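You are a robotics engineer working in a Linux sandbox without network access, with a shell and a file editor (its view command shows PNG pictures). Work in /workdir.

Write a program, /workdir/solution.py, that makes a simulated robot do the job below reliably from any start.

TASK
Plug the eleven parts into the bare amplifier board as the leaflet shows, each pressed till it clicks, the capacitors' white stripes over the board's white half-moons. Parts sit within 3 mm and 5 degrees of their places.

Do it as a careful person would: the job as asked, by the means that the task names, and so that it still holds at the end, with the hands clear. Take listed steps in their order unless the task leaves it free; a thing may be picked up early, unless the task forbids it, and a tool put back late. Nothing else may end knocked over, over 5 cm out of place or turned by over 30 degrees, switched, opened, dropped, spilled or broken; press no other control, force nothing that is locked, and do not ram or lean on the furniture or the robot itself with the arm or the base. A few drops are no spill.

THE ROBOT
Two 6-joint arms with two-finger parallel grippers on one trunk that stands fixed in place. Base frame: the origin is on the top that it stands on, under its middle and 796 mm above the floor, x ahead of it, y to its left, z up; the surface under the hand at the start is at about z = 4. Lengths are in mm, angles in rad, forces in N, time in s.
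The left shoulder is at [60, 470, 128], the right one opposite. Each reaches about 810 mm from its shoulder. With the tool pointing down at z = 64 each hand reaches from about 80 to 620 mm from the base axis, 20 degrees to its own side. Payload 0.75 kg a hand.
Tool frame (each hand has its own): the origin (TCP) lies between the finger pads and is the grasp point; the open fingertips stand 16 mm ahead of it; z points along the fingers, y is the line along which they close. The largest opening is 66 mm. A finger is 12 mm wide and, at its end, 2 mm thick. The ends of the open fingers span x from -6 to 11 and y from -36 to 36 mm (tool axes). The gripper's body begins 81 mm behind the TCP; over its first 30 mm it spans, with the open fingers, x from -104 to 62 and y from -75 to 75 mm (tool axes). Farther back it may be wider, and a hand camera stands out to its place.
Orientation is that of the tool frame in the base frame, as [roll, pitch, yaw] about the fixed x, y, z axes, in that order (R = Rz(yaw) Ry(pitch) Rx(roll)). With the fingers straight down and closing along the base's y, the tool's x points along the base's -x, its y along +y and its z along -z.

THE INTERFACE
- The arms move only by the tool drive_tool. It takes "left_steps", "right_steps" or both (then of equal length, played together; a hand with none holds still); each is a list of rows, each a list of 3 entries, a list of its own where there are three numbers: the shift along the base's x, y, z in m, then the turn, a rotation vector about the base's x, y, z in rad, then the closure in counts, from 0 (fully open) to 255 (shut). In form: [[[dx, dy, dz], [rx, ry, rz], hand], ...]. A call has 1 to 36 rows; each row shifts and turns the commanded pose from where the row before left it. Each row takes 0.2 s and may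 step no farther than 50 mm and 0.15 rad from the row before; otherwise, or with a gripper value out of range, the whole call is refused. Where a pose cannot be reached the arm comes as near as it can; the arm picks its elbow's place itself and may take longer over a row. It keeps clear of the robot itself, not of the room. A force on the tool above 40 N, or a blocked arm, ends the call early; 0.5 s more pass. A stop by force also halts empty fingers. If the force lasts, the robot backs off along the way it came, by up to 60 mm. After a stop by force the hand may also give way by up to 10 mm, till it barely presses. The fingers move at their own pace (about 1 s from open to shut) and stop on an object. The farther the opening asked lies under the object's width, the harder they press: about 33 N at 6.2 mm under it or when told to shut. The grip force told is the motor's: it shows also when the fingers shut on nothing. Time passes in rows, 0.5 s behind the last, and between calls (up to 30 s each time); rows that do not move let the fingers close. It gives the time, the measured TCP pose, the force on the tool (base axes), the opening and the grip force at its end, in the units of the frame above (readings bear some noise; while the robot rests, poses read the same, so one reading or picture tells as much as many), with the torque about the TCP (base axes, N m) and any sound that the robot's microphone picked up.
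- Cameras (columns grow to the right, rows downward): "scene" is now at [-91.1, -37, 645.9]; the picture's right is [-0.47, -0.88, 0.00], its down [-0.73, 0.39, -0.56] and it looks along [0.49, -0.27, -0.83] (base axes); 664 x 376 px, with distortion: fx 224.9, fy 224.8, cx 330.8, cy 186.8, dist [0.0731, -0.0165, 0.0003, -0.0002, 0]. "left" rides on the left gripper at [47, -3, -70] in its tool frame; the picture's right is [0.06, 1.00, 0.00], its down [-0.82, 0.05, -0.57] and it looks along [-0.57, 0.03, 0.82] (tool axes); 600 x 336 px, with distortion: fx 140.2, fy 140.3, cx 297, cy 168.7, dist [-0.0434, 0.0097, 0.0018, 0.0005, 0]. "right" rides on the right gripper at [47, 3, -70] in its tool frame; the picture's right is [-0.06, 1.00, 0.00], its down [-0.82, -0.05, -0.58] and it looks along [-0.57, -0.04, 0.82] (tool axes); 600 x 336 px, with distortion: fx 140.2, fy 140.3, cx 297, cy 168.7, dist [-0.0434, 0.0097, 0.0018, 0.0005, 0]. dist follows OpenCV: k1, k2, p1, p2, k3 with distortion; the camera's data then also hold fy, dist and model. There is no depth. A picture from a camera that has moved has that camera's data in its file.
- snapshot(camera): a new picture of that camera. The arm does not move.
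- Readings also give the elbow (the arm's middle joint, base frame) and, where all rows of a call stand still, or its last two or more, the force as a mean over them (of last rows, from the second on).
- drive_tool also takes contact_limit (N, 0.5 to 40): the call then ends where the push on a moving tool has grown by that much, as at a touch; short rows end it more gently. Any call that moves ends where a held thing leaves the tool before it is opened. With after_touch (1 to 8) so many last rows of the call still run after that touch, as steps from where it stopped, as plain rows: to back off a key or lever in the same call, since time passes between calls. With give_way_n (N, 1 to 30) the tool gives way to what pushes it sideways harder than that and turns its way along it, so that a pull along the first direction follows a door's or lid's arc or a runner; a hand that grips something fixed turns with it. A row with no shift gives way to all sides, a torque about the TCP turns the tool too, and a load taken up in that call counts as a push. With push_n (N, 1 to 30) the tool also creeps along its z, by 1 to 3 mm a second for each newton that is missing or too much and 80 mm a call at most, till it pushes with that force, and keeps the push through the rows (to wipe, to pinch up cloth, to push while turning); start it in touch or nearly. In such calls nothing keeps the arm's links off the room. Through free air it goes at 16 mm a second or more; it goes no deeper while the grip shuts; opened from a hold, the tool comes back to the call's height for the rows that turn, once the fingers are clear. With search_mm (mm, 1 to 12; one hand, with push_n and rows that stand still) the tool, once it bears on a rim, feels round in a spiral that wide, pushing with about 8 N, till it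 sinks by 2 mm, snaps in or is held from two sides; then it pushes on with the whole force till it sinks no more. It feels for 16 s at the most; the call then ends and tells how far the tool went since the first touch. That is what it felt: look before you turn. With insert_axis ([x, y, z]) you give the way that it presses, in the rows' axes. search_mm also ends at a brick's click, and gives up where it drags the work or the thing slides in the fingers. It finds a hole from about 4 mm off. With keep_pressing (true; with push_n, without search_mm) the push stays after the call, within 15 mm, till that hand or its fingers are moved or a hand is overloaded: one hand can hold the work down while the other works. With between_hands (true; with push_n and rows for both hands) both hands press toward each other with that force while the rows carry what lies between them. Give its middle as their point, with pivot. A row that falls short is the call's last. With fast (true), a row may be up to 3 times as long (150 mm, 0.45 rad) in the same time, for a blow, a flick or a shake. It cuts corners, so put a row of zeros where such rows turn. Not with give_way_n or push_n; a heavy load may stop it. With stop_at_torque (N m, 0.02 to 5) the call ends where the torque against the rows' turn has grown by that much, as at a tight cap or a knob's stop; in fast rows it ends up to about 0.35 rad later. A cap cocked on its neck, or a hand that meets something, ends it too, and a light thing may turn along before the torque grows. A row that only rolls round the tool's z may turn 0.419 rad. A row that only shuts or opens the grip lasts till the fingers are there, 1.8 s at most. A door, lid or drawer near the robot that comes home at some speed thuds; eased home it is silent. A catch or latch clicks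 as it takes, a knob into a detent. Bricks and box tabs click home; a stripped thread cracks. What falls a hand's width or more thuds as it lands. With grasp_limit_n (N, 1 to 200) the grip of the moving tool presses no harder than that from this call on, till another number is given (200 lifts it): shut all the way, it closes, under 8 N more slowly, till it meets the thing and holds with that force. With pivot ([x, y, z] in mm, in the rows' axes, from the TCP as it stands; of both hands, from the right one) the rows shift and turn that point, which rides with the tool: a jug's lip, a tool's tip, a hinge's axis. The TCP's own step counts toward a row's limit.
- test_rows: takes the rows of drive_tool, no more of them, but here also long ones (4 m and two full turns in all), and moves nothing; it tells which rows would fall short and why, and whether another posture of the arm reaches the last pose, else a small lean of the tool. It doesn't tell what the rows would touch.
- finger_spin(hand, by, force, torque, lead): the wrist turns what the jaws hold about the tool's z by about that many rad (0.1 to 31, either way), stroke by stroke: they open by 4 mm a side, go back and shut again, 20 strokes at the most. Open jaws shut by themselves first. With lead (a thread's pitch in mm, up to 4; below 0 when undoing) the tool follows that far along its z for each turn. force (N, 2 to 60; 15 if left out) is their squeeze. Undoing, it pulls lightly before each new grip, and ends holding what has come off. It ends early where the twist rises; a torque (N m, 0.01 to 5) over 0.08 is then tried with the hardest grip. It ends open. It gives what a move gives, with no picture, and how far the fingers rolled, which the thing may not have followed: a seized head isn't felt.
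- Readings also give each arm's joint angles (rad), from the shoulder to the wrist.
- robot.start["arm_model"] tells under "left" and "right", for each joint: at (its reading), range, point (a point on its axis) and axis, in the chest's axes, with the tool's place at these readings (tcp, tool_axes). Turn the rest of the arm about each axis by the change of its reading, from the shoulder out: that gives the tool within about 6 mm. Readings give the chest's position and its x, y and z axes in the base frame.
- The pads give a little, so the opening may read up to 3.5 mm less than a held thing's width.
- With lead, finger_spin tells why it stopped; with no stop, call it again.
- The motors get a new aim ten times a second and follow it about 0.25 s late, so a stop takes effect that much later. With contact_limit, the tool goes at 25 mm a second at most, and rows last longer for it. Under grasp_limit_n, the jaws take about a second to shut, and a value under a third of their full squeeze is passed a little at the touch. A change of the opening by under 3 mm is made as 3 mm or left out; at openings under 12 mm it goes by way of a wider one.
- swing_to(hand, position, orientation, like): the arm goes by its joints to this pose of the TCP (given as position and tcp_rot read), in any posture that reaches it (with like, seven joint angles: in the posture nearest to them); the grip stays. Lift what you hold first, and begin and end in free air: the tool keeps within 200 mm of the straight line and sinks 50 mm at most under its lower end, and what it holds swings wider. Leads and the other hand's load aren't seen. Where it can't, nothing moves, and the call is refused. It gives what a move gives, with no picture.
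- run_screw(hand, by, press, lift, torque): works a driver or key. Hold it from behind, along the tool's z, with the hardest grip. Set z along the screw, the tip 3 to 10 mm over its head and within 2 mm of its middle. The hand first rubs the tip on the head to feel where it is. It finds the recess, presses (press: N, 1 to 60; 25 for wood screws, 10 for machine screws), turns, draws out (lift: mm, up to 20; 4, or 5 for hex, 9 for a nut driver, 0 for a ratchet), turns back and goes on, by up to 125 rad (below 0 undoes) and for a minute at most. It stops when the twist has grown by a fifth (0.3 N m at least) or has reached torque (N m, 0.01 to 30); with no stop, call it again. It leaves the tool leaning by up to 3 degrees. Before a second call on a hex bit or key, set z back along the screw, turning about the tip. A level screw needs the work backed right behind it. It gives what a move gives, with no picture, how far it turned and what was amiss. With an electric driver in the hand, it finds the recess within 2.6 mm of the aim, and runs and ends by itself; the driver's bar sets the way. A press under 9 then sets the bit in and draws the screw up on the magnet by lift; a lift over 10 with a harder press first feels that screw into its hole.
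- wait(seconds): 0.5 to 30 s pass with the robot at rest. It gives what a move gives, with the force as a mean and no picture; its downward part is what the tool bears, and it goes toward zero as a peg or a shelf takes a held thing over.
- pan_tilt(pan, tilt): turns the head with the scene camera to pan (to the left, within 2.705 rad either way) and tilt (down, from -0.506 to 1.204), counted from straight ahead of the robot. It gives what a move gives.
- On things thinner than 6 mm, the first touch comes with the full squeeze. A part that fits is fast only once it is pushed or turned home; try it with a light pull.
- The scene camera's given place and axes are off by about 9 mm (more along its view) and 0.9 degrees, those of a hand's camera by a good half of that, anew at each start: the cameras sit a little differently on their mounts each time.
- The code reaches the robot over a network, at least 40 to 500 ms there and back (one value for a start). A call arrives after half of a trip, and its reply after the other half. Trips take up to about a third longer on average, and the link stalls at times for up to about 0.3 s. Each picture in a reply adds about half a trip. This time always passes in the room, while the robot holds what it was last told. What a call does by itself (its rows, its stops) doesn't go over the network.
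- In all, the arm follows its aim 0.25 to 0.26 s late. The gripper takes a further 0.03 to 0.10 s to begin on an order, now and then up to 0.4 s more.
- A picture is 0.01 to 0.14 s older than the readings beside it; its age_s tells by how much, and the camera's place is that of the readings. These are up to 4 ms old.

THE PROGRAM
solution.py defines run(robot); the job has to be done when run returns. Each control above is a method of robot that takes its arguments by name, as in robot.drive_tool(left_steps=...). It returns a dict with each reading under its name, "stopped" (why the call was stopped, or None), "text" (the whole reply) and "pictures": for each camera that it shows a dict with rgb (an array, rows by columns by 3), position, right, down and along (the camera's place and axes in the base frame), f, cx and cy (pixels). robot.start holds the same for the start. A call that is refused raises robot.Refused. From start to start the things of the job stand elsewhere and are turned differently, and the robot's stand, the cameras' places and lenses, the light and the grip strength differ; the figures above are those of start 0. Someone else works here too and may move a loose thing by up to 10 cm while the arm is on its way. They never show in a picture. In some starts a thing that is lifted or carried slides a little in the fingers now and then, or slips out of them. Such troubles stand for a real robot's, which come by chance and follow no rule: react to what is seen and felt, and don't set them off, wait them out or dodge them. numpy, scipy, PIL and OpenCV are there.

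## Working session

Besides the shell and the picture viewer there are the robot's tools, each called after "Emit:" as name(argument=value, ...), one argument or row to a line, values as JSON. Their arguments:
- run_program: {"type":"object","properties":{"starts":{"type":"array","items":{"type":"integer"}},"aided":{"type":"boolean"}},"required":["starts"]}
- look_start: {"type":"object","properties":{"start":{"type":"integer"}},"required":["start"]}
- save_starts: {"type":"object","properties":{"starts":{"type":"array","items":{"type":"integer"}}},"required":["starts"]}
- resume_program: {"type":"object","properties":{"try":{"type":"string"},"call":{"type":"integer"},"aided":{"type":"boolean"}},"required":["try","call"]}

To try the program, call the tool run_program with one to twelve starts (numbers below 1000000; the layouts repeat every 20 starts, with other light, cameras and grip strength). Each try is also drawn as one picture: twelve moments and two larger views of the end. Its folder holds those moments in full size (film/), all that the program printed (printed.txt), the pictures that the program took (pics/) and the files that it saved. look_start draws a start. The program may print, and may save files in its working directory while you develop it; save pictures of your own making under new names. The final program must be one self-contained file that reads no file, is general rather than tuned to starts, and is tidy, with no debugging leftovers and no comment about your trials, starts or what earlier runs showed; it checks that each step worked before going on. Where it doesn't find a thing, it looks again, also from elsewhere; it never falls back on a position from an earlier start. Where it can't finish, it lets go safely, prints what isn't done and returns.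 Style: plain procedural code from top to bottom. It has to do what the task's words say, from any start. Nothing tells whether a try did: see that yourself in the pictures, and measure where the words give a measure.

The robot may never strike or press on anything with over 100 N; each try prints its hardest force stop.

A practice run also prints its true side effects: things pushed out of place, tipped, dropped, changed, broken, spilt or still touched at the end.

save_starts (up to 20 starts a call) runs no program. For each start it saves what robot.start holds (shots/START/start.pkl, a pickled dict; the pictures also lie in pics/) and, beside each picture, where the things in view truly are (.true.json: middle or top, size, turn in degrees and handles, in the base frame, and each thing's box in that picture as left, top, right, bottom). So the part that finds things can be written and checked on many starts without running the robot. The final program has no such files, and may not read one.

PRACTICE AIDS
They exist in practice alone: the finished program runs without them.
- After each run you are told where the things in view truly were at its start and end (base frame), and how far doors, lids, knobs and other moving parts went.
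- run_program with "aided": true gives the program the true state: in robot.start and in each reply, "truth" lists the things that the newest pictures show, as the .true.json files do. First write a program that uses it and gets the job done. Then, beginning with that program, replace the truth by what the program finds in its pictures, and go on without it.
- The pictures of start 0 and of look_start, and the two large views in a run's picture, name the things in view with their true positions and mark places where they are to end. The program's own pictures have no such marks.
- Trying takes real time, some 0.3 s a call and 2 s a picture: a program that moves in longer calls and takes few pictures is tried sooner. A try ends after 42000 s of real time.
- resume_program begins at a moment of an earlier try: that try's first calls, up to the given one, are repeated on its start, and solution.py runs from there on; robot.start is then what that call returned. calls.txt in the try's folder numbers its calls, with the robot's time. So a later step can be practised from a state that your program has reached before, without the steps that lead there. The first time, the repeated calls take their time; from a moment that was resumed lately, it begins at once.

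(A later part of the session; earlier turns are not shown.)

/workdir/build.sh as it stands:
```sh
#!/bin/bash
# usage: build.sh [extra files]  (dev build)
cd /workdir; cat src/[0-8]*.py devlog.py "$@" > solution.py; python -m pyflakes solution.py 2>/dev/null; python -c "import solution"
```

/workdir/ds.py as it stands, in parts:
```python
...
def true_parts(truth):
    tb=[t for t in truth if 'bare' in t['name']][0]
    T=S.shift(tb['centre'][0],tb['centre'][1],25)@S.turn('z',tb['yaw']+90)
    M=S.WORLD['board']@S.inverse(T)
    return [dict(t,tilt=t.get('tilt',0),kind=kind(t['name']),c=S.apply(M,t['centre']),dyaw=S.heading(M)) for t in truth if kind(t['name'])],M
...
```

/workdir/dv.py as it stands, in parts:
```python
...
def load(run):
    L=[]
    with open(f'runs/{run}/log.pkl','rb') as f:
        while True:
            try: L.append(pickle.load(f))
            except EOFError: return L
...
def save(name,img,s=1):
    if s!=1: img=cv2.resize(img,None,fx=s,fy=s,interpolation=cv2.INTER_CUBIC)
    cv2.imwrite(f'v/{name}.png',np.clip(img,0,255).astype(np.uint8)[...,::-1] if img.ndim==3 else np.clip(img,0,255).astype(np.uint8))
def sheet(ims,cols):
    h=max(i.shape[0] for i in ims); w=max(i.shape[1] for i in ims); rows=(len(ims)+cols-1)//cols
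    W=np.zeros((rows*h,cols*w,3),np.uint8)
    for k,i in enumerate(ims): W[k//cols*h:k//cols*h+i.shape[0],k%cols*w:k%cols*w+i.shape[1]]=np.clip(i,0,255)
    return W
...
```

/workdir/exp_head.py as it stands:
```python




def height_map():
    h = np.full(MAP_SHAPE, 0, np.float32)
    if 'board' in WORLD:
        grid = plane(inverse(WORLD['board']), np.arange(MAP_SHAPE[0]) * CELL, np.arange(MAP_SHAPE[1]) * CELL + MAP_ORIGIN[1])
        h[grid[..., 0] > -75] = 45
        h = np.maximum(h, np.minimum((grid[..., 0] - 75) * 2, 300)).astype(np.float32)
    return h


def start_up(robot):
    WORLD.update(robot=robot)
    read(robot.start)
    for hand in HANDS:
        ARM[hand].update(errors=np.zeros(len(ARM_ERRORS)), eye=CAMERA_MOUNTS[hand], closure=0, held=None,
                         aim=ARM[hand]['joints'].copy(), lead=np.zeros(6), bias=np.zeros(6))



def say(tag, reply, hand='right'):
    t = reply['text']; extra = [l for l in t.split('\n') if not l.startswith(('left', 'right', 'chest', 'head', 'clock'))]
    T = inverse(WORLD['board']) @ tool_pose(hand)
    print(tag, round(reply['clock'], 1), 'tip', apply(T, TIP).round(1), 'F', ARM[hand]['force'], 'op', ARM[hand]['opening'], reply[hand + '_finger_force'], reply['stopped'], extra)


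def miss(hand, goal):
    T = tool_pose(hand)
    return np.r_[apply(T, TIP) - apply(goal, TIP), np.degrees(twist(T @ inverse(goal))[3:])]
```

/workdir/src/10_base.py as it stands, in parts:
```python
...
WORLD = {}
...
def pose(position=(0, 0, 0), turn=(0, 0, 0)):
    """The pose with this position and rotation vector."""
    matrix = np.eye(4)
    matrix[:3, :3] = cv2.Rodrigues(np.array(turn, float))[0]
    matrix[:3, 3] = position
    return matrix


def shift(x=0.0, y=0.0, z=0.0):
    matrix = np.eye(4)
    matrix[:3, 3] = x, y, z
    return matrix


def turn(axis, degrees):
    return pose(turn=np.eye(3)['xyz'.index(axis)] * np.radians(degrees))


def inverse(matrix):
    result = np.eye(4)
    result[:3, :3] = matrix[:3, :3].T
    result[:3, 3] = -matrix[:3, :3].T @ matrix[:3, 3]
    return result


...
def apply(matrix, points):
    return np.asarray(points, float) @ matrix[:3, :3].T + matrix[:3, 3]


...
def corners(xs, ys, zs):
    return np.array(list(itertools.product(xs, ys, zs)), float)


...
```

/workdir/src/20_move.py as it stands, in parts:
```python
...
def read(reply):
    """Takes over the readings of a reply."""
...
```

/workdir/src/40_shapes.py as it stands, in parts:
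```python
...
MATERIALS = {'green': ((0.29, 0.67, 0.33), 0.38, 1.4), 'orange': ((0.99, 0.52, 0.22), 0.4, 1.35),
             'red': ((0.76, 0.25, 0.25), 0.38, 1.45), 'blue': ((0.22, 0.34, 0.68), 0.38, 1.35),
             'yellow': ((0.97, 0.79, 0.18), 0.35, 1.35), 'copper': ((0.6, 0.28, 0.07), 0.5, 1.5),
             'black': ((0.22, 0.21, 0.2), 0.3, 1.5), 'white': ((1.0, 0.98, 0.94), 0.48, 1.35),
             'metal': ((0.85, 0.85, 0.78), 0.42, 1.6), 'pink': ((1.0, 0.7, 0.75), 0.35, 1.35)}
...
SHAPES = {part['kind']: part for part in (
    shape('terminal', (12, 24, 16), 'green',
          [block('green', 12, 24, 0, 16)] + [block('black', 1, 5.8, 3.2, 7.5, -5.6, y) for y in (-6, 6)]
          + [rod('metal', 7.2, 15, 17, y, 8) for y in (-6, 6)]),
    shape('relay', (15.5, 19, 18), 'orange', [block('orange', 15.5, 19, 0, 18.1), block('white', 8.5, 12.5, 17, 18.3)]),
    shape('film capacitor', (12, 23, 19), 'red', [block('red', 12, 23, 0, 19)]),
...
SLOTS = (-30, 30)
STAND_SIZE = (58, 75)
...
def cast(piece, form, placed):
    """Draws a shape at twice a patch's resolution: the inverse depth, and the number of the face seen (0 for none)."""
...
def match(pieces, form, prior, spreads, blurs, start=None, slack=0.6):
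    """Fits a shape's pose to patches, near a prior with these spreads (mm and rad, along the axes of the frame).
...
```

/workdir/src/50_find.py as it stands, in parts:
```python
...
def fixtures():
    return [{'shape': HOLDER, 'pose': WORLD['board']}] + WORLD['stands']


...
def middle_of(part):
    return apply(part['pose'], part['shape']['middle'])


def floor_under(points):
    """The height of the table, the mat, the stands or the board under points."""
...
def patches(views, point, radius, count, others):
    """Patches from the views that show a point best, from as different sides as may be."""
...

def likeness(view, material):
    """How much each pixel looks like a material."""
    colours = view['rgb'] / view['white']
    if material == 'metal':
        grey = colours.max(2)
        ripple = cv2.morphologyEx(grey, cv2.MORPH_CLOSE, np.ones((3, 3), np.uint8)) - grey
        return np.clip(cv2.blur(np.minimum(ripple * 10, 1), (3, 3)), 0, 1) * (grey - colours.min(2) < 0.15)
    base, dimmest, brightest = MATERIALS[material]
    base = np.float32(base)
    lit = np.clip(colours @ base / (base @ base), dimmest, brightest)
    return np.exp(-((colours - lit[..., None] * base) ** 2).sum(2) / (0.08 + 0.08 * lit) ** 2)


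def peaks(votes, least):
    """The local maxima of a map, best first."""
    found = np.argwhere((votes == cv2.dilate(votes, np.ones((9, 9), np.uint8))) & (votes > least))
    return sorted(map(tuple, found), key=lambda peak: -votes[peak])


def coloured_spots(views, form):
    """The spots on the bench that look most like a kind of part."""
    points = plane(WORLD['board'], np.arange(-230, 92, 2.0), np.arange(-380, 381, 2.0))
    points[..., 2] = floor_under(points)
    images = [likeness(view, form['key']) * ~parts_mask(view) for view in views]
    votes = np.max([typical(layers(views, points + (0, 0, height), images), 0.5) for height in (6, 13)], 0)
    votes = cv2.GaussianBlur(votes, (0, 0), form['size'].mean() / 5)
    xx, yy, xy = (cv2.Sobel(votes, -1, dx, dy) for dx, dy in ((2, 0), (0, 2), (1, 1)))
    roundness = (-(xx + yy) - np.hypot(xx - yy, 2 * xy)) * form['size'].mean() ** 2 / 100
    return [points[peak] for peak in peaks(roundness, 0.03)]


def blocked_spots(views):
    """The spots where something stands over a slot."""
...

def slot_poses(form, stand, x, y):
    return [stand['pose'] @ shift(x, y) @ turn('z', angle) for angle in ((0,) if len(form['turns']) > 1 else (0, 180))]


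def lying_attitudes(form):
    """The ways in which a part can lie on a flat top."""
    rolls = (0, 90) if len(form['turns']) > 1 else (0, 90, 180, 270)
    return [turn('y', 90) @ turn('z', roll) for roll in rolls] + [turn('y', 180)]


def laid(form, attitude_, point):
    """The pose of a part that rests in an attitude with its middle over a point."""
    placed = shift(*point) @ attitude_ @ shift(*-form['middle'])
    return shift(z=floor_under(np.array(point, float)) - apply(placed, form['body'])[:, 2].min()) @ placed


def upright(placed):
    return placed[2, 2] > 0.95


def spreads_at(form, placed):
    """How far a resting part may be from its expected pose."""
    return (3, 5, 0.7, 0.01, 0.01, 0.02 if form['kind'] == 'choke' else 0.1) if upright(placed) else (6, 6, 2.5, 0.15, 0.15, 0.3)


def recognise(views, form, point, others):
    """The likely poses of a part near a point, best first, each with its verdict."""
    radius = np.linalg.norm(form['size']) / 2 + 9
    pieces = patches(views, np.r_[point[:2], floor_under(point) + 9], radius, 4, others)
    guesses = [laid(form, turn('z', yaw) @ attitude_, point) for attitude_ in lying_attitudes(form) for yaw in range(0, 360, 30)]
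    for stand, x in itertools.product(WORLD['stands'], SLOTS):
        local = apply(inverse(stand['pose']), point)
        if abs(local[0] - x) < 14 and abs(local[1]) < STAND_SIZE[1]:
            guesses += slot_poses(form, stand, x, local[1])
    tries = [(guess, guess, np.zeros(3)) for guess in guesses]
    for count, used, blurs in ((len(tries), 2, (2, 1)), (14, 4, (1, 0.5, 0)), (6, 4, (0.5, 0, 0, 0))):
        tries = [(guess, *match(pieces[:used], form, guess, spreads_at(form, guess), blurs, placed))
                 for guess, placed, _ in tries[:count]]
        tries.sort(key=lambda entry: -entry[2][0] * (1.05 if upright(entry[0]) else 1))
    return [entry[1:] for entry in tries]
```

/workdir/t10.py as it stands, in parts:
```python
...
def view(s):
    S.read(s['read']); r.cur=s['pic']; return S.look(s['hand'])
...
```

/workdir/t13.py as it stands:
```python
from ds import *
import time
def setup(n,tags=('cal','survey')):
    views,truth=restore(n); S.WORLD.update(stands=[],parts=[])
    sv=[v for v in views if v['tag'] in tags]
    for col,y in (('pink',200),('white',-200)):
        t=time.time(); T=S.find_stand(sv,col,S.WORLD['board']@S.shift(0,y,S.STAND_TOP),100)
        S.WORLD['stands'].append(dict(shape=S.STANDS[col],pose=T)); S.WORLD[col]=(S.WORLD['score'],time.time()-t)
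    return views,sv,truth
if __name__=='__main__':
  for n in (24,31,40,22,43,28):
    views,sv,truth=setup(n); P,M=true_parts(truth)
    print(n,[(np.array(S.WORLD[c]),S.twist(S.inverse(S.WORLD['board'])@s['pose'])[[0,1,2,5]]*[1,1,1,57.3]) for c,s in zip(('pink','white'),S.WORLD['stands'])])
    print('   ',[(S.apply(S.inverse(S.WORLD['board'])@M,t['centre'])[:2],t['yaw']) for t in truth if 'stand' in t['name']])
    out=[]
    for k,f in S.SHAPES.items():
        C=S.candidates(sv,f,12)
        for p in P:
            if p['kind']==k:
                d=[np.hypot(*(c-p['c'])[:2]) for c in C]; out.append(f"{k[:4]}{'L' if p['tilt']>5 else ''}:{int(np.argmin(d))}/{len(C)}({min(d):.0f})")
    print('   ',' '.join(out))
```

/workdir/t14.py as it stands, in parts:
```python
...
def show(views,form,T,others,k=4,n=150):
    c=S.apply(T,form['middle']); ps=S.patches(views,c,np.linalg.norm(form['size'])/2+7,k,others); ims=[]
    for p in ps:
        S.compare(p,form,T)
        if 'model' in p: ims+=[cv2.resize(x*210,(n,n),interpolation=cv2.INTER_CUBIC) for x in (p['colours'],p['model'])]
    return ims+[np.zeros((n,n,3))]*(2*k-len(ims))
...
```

View /workdir/v/a.png

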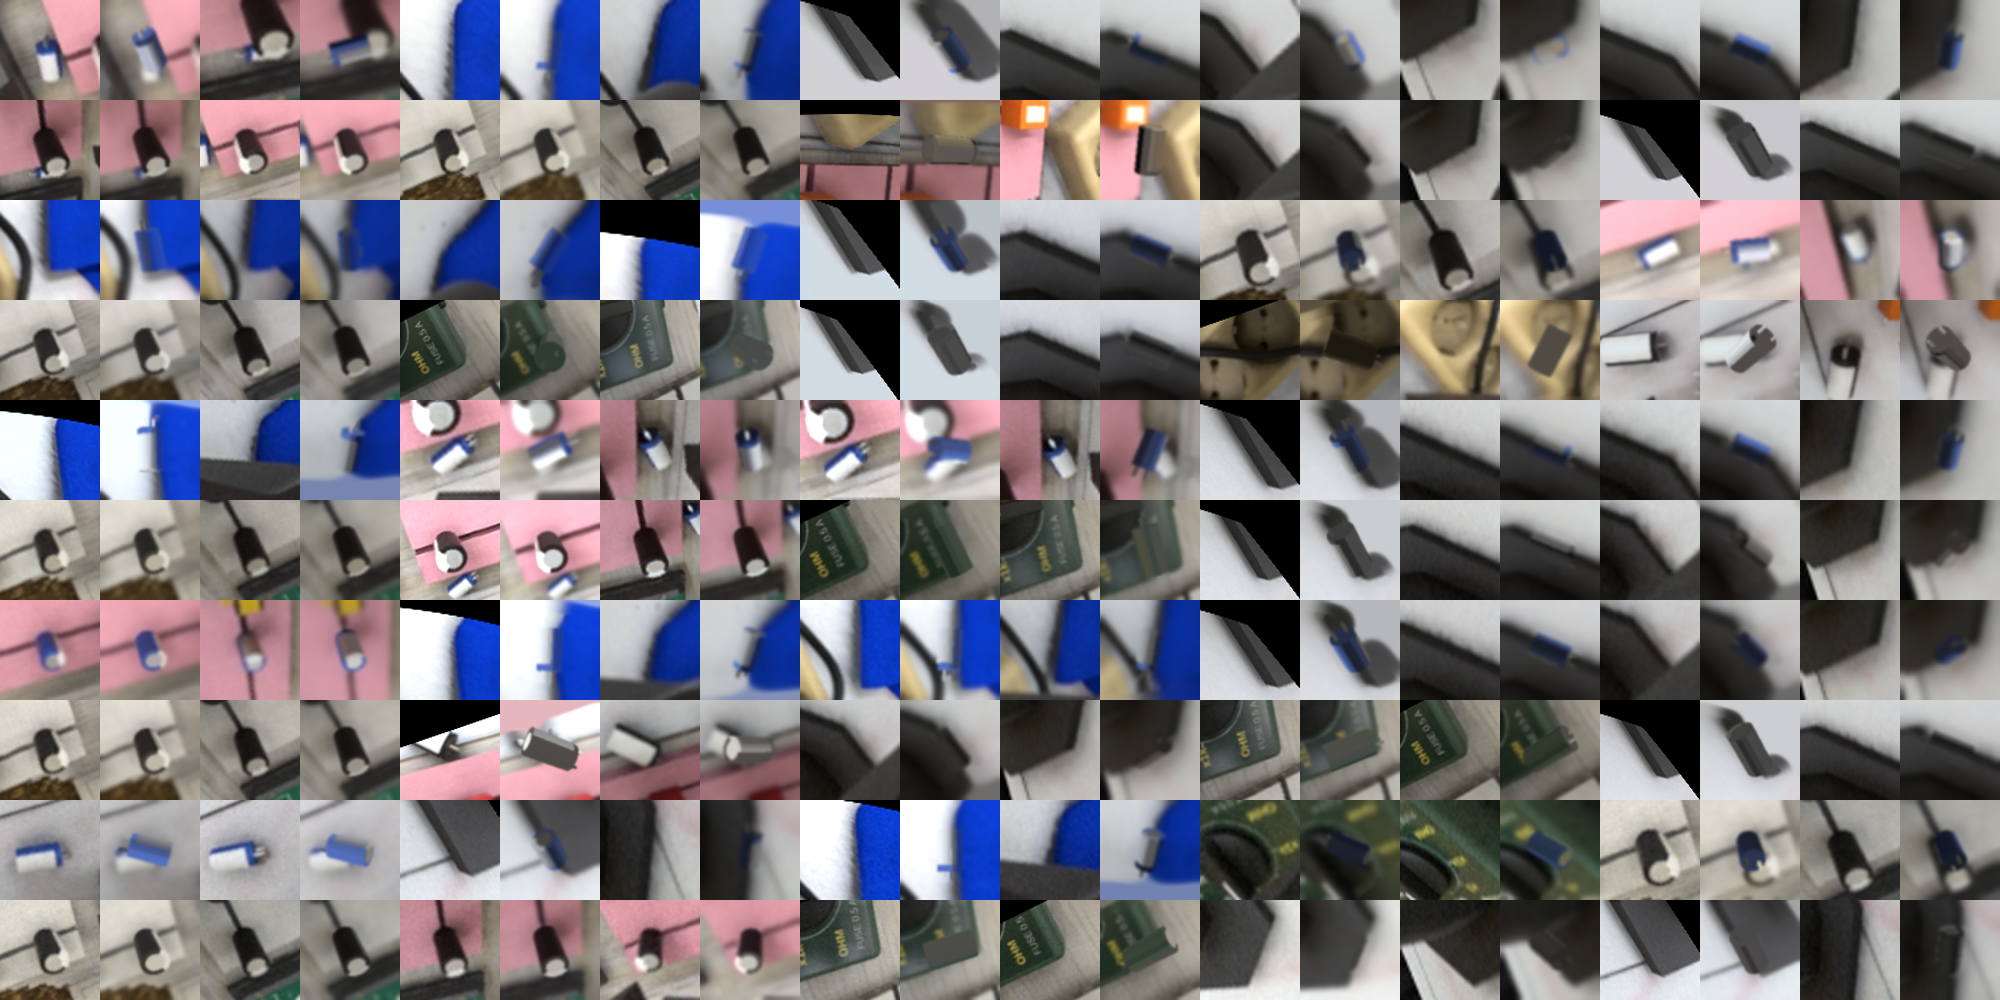

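```bash
cd /workdir && python - <<'EOF'
s=open('/workdir/src/50_find.py').read()
a=s.index("def likeness("); b=s.index("def peaks(")
s=s[:a]+'''def unlikeness(colours, material):
    """The squared distance of colours from a material's, in units of what is usual."""
    base, dimmest, brightest = MATERIALS[material]
    base = np.float32(base)
    lit = np.clip(colours @ base / (base @ base), dimmest, brightest)
    return ((colours - lit[..., None] * base) ** 2).sum(-1) / (0.05 + 0.1 * lit * base.max()) ** 2


def likeness(view, material):
    """How much each pixel looks like a material. The cooler's metal is known by the ripple of its fins."""
    colours = view['rgb'] / view['white']
    if material != 'metal':
        return np.exp(-unlikeness(colours, material))
    grey = colours.max(2)
    ripple = cv2.morphologyEx(grey, cv2.MORPH_CLOSE, np.ones((3, 3), np.uint8)) - grey
    return cv2.blur(np.minimum(ripple * 10, 1), (3, 3)) * (grey - colours.min(2) < 0.15)


'''+s[b:]
s=s.replace("np.arange(-230, 92, 2.0), np.arange(-380, 381, 2.0))","np.arange(-220, 92, 2.0), np.arange(-340, 341, 2.0))")
a=s.index("def slot_poses(")
s=s[:a]+'''def lying_attitudes(form):
    """The ways in which a part can lie on a flat top."""
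    rolls = (0, 90) if len(form['turns']) > 1 else (0, 90, 180, 270)
    return [turn('y', 90) @ turn('z', roll) for roll in rolls] + [turn('y', 180)]


def laid(form, attitude_, point):
    """The pose of a part that rests in an attitude with its middle over a point."""
    placed = shift(*point) @ attitude_ @ shift(*-form['middle'])
    return shift(z=floor_under(np.array(point, float)) - apply(placed, form['body'])[:, 2].min()) @ placed


def upright(placed):
    return placed[2, 2] > 0.95


def spreads_at(form, placed):
    """How far a resting part may be from its expected pose."""
    if upright(placed):
        return 3, 5, 0.5, 0.005, 0.005, 0.02 if form['kind'] == 'choke' else 0.1
    return 6, 6, 2, 0.1, 0.1, 0.3


def sweep(pieces, form, placed, shifts):
    """The best of these shifts of a placed shape, by how its colours stand out in the patches, and that score."""
    names = ['none'] + [solid['material'] for solid in form['solids'] for _ in solid['faces']]
    total, middle = 0, apply(placed, form['middle'])
    for piece in pieces:
        if 'gains' not in piece:
            size = len(piece['shown']) // 3 * 2 + 1
            plain = cv2.medianBlur(np.clip(piece['colours'] * 180, 0, 255).astype(np.uint8), size) / np.float32(180)
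            oddness = np.log1p(((piece['colours'] - plain) ** 2).sum(2) / 0.12**2)
            usable = piece['shown'] & (piece['others'][::2, ::2] < 1 / np.linalg.norm(middle - piece['camera'][:3, 3]))
            piece['gains'] = {name: (np.minimum(oddness, 2) - np.log1p(unlikeness(piece['colours'], name)) * 1.3) * usable
                              for name in set(names[1:])}
        labels = cast(piece, form, placed)[1][::2, ::2]
        scores = sum(cv2.filter2D(gains, -1, (np.array(names) == name)[labels].astype(np.float32),
                                  borderType=cv2.BORDER_CONSTANT) for name, gains in piece['gains'].items())
        local = apply(inverse(piece['camera']), np.r_[[middle], middle + shifts])
        flat = local[:, 1::-1] / local[:, 2:] / piece['pitch']
        total += map_coordinates(scores, (flat[1:] - flat[0]).T + len(scores) // 2, order=1) / max((labels > 0).sum(), 1)
    return shift(*shifts[np.argmax(total)]) @ placed, total.max() / len(pieces)


def guesses(views, form, point, others, reach=18):
    """The rough poses that a part near a point may have, each with its score, best first."""
    point = np.r_[point[:2], floor_under(point)]
    pieces = patches(views, point + (0, 0, 9), np.linalg.norm(form['size']) / 2 + reach, 3, others)
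    if not pieces:
        return []
    steps = np.arange(-reach, reach + 1, 1.5)
    spots = point + corners(steps, steps, [0])
    spots[:, 2] = floor_under(spots)
    found = [sweep(pieces, form, laid(form, turn('z', yaw) @ attitude_, point), spots - point)
             for attitude_ in lying_attitudes(form) for yaw in range(0, 360, 20)]
    for stand, x, angle in itertools.product(WORLD['stands'], SLOTS, (0,) if len(form['turns']) > 1 else (0, 180)):
        local = apply(inverse(stand['pose']), point)
        if abs(local[0] - x) < reach and abs(local[1]) < STAND_SIZE[1] + 10:
            placed, score = sweep(pieces, form, stand['pose'] @ shift(x, local[1]) @ turn('z', angle),
                                  corners((-1.5, 0, 1.5), steps, [0]) @ stand['pose'][:3, :3].T)
            found.append((placed, score + 0.1))
    return sorted(found, key=lambda entry: -entry[1])


def recognise(views, form, rough, others):
    """Fits a part from rough poses. Gives each fit with its verdict, best first."""
    middle = apply(rough[0], form['middle'])
    pieces = patches(views, middle, np.linalg.norm(form['size']) / 2 + 8, 5, others)
    tries = [(guess, guess, None) for guess in rough]
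    for count, blurs in ((20, (1, 0.5)), (7, (0.5, 0, 0, 0))):
        tries = [(guess, *match(pieces, form, guess, spreads_at(form, guess), blurs, placed))
                 for guess, placed, _ in tries[:count]]
        tries.sort(key=lambda entry: -entry[2][0] * (1.05 if upright(entry[0]) else 1))
    return [entry[1:] for entry in tries]
'''
open('/workdir/src/50_find.py','w').write(s)
EOF
./build.sh exp_head.py; cat > t17.py <<'EOF'
from t14 import *
ims=[]
for n in map(int,sys.argv[3:]):
    views,sv,truth=setup(n); P,M=true_parts(truth)
    if sys.argv[1]=='all': sv=views
    B=S.blocked_spots(sv)
    for k in ('terminal','relay','transformer','film capacitor','choke','blue capacitor','tall capacitor','cooler'):
        f=S.SHAPES[k]; t=time.time(); oth=S.fixtures()+S.WORLD['parts']
        C=S.coloured_spots(sv,f); out=[]; good=[]
        rank=[int(np.argmin([np.hypot(*(c-p['c'])[:2])>20 for c in C]+[0])) for p in P if p['kind']==k]
        C=C[:10 if k[:4] in 'tall blue' else 4]
        if k in('tall capacitor','cooler'): C+=[b for b in B if all(np.hypot(*(b-S.middle_of(q))[:2])>15 for q in S.WORLD['parts'])]
        G=sorted([g for g in [S.guesses(sv,f,c,oth) for c in C] if g],key=lambda g:-g[0][1])
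        seen=[]
        for g in G:
            c=S.apply(g[0][0],f['middle'])
            if any(np.linalg.norm(c-s)<10 for s in seen) or len(seen)>len(rank): continue
            seen.append(c)
            T,v=S.recognise(sv,f,[x[0] for x in g],oth)[0]
            ok=[p for p in P if p['kind']==k and np.hypot(*(S.apply(T,f['middle'])-p['c'])[:2])<7]
            out.append(f"{'*' if ok else ''}{g[0][1]:.1f}:{v[0]/max(v[2],1):.1f}/{v[1]/max(v[2],1):.2f}"+(f"(t{np.degrees(np.arccos(T[2,2])):.0f},{ok[0]['tilt']})" if ok and abs(np.degrees(np.arccos(T[2,2]))-ok[0]['tilt'])>5 else ''))
            if ok: good.append(dict(shape=f,pose=T))
        S.WORLD['parts']+=good
        print(n,k[:5],rank,' '.join(out),'%.0fs'%(time.time()-t),end=' |',flush=True)
    print()
EOF
export OMP_NUM_THREADS=1; (timeout 570 python t17.py sv x 24 31 40 > o1.txt &  timeout 570 python t17.py sv x 22 43 28 > o2.txt; wait); cat o1.txt o2.txt
```

```text
24 termi [0, 1] *1.3:3.5/0.24 *1.2:3.2/0.25 -0.2:1.0/0.90 10s |24 relay [1, 0] *1.1:3.1/0.33 *1.1:2.7/0.21 0.0:1.8/0.80 6s |24 trans [1] *1.0:3.3/0.33 0.9:2.0/0.63 5s |24 film  [0] *1.4:3.0/0.29 0.3:0.7/2.11 5s |24 choke [0] *0.7:3.6/0.34 0.2:2.6/0.43 3s |24 blue  [0] *1.0:3.0/0.37 3s |24 tall  [1, 7] 1.3:1.6/0.32 1.2:2.0/0.29 *1.2:2.8/0.65 15s |24 coole [1] 0.7:1.4/1.37 0.7:0.9/1.38 7s |
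31 termi [0, 1] *1.2:3.3/0.23 *1.0:3.0/0.37 -0.2:0.8/1.18 9s |31 relay [0, 1] *0.9:3.1/0.34 *0.7:3.2/0.50 0.5:1.2/1.07 6s |31 trans [0] *0.9:2.7/0.33 0.2:1.7/0.64 5s |31 film  [0] *1.6:2.8/0.18 0.3:1.1/1.59 4s |31 choke [0] *0.8:3.5/0.32 -0.1:1.5/0.75 3s |31 blue  [0] *0.8:2.9/0.33 2s |31 tall  [0, 4] 1.1:2.0/0.25 *1.1:2.5/0.52 0.5:2.0/0.10 15s |31 coole [0] 0.6:1.7/0.68 0.5:0.3/1.63 6s |
40 termi [0, 1] *1.2:3.2/0.38 *1.0:3.0/0.39 -0.0:0.8/1.10 9s |40 relay [0, 1] *1.1:3.1/0.35 *1.0:3.3/0.33(t105,75) 0.0:1.7/0.74 6s |40 trans [1] 1.0:2.0/0.60 *0.9:2.9/0.41 5s |40 film  [0] *1.0:4.0/0.34 0.3:0.8/2.09 5s |40 choke [0] *0.7:3.7/0.35 0.1:0.7/0.58 4s |40 blue  [0] *1.1:2.5/0.57 2s |40 tall  [2, 7] 1.3:1.7/0.26 1.2:1.9/0.25 *1.1:2.7/0.73 16s |40 coole [8] 1.0:0.9/0.86 0.8:0.9/1.31 6s |
22 termi [0, 1] *1.2:3.2/0.39 *1.0:3.0/0.37 -0.1:1.0/1.04 10s |22 relay [1, 0] *1.0:3.1/0.34 *1.0:2.7/0.29 0.4:1.3/1.14 7s |22 trans [0] 0.9:2.0/0.64 *0.9:2.8/0.37 5s |22 film  [0] *1.6:2.9/0.16 0.2:0.9/1.78 5s |22 choke [0] *0.7:3.6/0.31 0.1:0.8/0.62 3s |22 blue  [0] *0.5:2.7/0.47 2s |22 tall  [2, 6] 1.3:1.5/0.38 1.2:2.0/0.23 *1.0:2.5/0.55 15s |22 coole [0] *0.3:1.5/0.40 0.1:0.0/0.00 5s |
43 termi [0, 1] *1.1:3.2/0.34 *0.9:2.5/0.36 0.3:2.0/0.31 9s |43 relay [0, 2] *1.0:2.7/0.26 *1.0:3.1/0.36 0.4:1.2/1.41 7s |43 trans [0] *0.9:3.0/0.33 0.9:2.0/0.62 5s |43 film  [0] *0.5:3.8/0.32 0.3:1.0/1.90 4s |43 choke [0] *0.8:3.8/0.38 -0.8:1.0/1.65 4s |43 blue  [0] *0.6:2.4/0.29 -0.4:0.7/1.32 4s |43 tall  [14, 4] 1.2:2.1/0.26 *1.1:2.6/0.51 *1.0:2.6/0.61 17s |43 coole [5] *0.7:1.4/0.41 0.5:0.9/1.08 6s |
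28 termi [0, 1] *1.2:3.2/0.47 *1.1:2.7/0.25 0.1:1.9/0.34 9s |28 relay [0, 1] *1.1:2.7/0.37 *1.0:3.2/0.44 0.4:1.1/1.50 7s |28 trans [0] *1.0:2.6/0.38 0.9:1.7/0.72 5s |28 film  [0] *1.4:2.7/0.45(t93,105) 0.4:0.8/1.94 4s |28 choke [0] *0.9:3.5/0.55 -0.7:1.0/1.55 4s |28 blue  [0] *1.1:3.8/0.37 0.2:0.6/2.12 3s |28 tall  [5, 6] 1.1:2.0/0.36 *1.1:2.4/0.82 *1.0:2.7/0.54 17s |28 coole [8] 0.9:1.7/1.05 0.8:1.0/0.94 6s |
```

```bash
cd /workdir && cat > t18.py <<'EOF'
from t14 import *
ims=[]
for n in map(int,sys.argv[1:]):
    views,sv,truth=setup(n); P,M=true_parts(truth)
    for p in P:
        if p['kind'][:4]!='tall':
            f=S.SHAPES[p['kind']]
            S.WORLD['parts'].append(dict(shape=f,pose=S.recognise(sv,f,[g[0] for g in S.guesses(sv,f,p['c'],S.fixtures(),3)],S.fixtures())[0][0]))
    f=S.SHAPES['tall capacitor']; oth=S.fixtures()+S.WORLD['parts']
    C=S.coloured_spots(sv,f)[:12]
    G=sorted([g for g in [S.guesses(sv,f,c,oth) for c in C] if g],key=lambda g:-g[0][1])
    for g in G[:6]:
        T,v=S.recognise(sv,f,[x[0] for x in g],oth)[0]
        print(n,S.apply(S.inverse(S.WORLD['board'])@T,f['middle']).round(),f"{g[0][1]:.1f}:{v[0]/max(v[2],1):.1f}/{v[1]/max(v[2],1):.2f}/{v[2]:.0f}",end=' | ')
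        ims+=show(sv,f,T,oth,3,100)
    print([S.apply(S.inverse(S.WORLD['board']),p['c']).round() for p in P if p['kind'][:4]=='tall'])
save('a',sheet(ims,18))
EOF
python t18.py 31 22 28
```

```text
31 [  -1. -315.  -12.] 1.1:2.0/0.25/1680 | 31 [  34. -158.    6.] 1.0:2.5/0.51/1621 | 31 [ 96. 162.  -9.] 0.6:1.3/0.33/1865 | 31 [-201. -331.  -16.] 0.5:2.0/0.10/912 | 31 [-139.  160.  -17.] 0.5:2.7/0.44/2515 | 31 [ 58. 285. -14.] 0.4:2.1/0.36/1603 | [array([  34., -158.,    4.]), array([-138.,  162.,  -16.])]
22 [  66. -310.  -13.] 1.3:1.7/0.21/698 | 22 [ -11. -305.  -12.] 1.2:2.0/0.23/1648 | 22 [  30. -150.    6.] 0.9:2.5/0.54/1660 | 22 [-75. 189. -15.] 0.8:2.8/0.33/2409 | 22 [ 71. 291. -14.] 0.7:2.5/0.35/1197 | 22 [-210. -311.  -15.] 0.5:2.1/0.11/787 | [array([  30., -150.,    4.]), array([-75., 190., -13.])]
28 [  66. -313.  -14.] 1.2:1.7/0.27/1075 | 28 [ -11. -306.  -11.] 1.1:2.0/0.36/1860 | 28 [  30. -148.    6.] 1.1:2.4/0.83/1744 | 28 [ 30. 150.   6.] 1.0:2.7/0.54/1637 | 28 [ 71. 289. -14.] 0.6:2.3/0.40/1264 | 28 [-211. -214.  -16.] 0.5:1.9/0.16/1480 | [array([  29., -147.,    4.]), array([ 30., 150.,   4.])]
```

View /workdir/v/a.png

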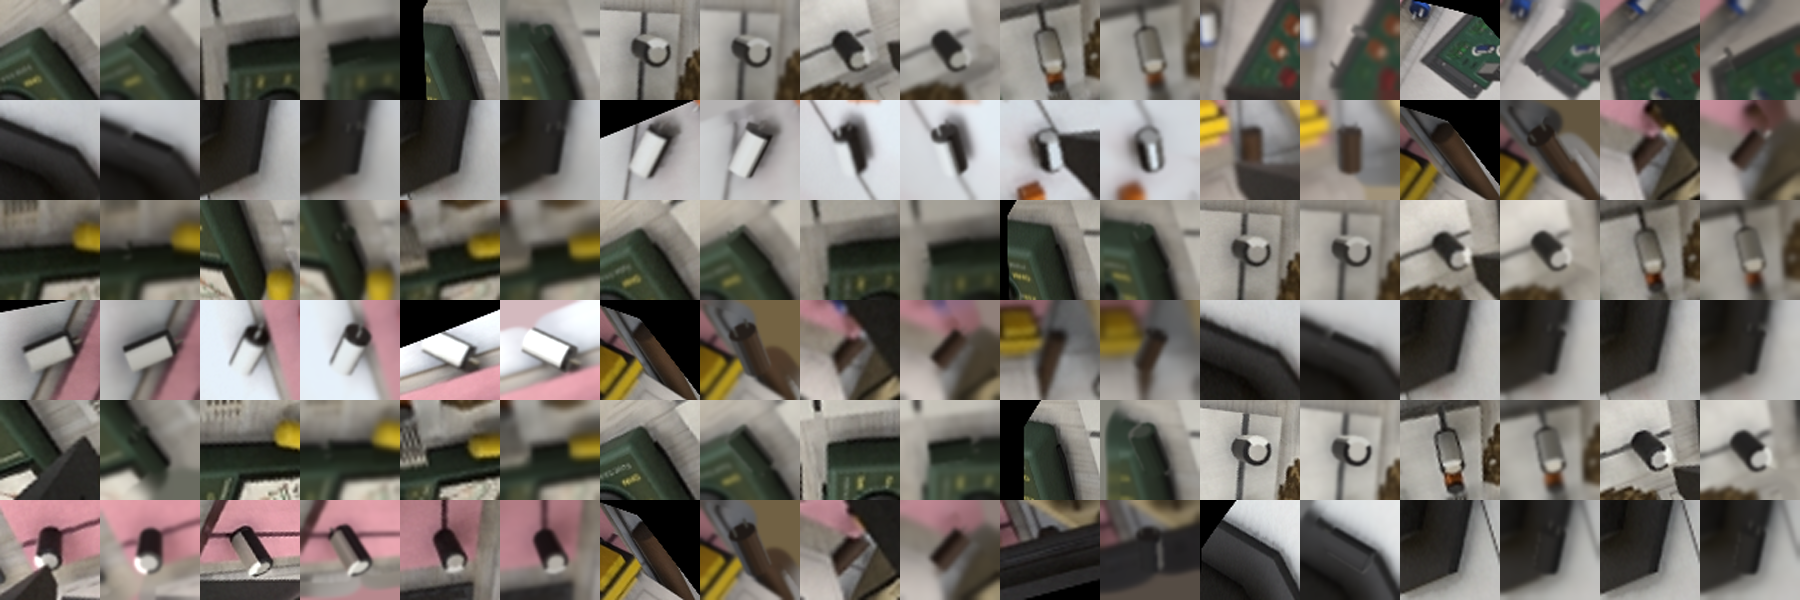

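```bash
cd /workdir
python - <<'EOF'
import json,glob
import numpy as np
for n in range(20):
    A={}
    for f in glob.glob(f'/workdir/shots/{n}/pics/*.true.json'):
        T=json.load(open(f)); T=T if isinstance(T,list) else T.get('things',T)
        for t in T: A[(t['name'],tuple(t.get('centre',[0])))]=t
    T=list(A.values()); b=[t for t in T if 'bare' in t['name']][0]; c=np.array(b['centre'])
    l=[t for t in T if 'leaflet' in t['name']]
    r=lambda t:(np.array(t['centre'])-c)[:2].astype(int).tolist()
    print(n,c[:2].astype(int).tolist(),int(b['yaw']),'leaf',[(t['centre'],t['yaw']) for t in l],[(t['name'].split()[1 if 'striped' in t['name'] or 'film' in t['name'] or 'term' in t['name'] else -1][:5],*r(t),int(t['yaw']),t['tilt']) for t in T if t.get('tilt',0)>5 and any(k in t['name'] for k in('capac','relay','termin','transf'))])
print(l[0])
EOF
```

```text
0 [357, -105] -90 leaf [([513.0, -37.0, 147.0], -90.0)] [('film', -95, 173, -25, 180), ('blue', 70, 154, 116, 90), ('relay', -81, 250, 88, 75)]
1 [357, -105] -90 leaf [([513.0, -37.0, 147.0], -90.0)] [('blue', -62, 116, 90, 90)]
2 [357, -105] -90 leaf [([513.0, -37.0, 147.0], -90.0)] [('black', -75, 190, -125, 99)]
3 [357, -205] -90 leaf [] [('film', -88, 237, -99, 180), ('blue', -118, 197, 82, 90)]
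4 [357, -105] -90 leaf [([513.0, -37.0, 147.0], -90.0)] [('trans', -83, 132, -105, 90), ('film', -25, 110, -103, 90), ('blue', 28, 116, -101, 90), ('termi', -71, 176, 95, 90)]
5 [357, -105] -90 leaf [([513.0, -37.0, 147.0], -90.0)] [('black', -112, 158, 0, 90), ('blue', 31, 116, -97, 90)]
6 [357, -105] -90 leaf [([513.0, -37.0, 147.0], -90.0)] [('film', -78, 172, 179, 90)]
7 [357, -155] -90 leaf [] [('film', 70, 142, -90, 69), ('blue', -114, 184, 108, 90)]
8 [357, -205] -90 leaf [] [('film', -74, 260, -92, 105), ('blue', -118, 223, 147, 90), ('termi', -61, 116, -18, 90)]
9 [357, -105] -90 leaf [([513.0, -37.0, 147.0], -90.0)] [('blue', 6, 115, -7, 90), ('relay', -85, 170, -179, 90), ('termi', -74, 228, -90, 106)]
10 [357, -105] -90 leaf [([513.0, -37.0, 147.0], -90.0)] [('film', -76, 194, -113, 100), ('blue', 63, 117, -3, 90)]
11 [359, -96] -92 leaf [([513.0, -37.0, 147.0], -90.0)] [('black', -132, 167, 164, 90), ('blue', 70, 172, -80, 90), ('relay', -100, 201, -22, 90)]
12 [357, -105] -90 leaf [] []
13 [357, -155] -90 leaf [] [('film', -89, 220, 87, 90), ('blue', -80, 172, 128, 77)]
14 [357, -105] -90 leaf [([513.0, -37.0, 147.0], -90.0)] [('blue', 33, 117, 3, 90)]
15 [357, -105] -90 leaf [([513.0, -37.0, 147.0], -90.0)] [('black', 57, 115, -110, 90), ('termi', -85, 128, -90, 180)]
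16 [357, -105] -90 leaf [([513.0, -37.0, 147.0], -90.0)] [('film', -86, 144, -102, 180), ('blue', -2, 117, 4, 90)]
17 [357, -155] -90 leaf [([513.0, -87.0, 147.0], -90.0)] [('black', -129, 192, -173, 90), ('termi', -75, 109, 123, 78)]
18 [361, -115] -90 leaf [([513.0, -37.0, 147.0], -90.0)] [('black', -122, 148, 0, 90), ('blue', -108, 217, -16, 90)]
19 [357, -105] -90 leaf [([513.0, -37.0, 147.0], -90.0)] [('blue', 1, 110, -10, 90), ('termi', -76, 134, -80, 90)]
{'name': 'amplifier leaflet', 'centre': [513.0, -37.0, 147.0], 'size': [420.0, 145.0, 287.0], 'yaw': -90.0, 'tilt': 0, 'foot_top_z': [4.0, 291.0], 'box': [60, 151, 428, 384]}
```

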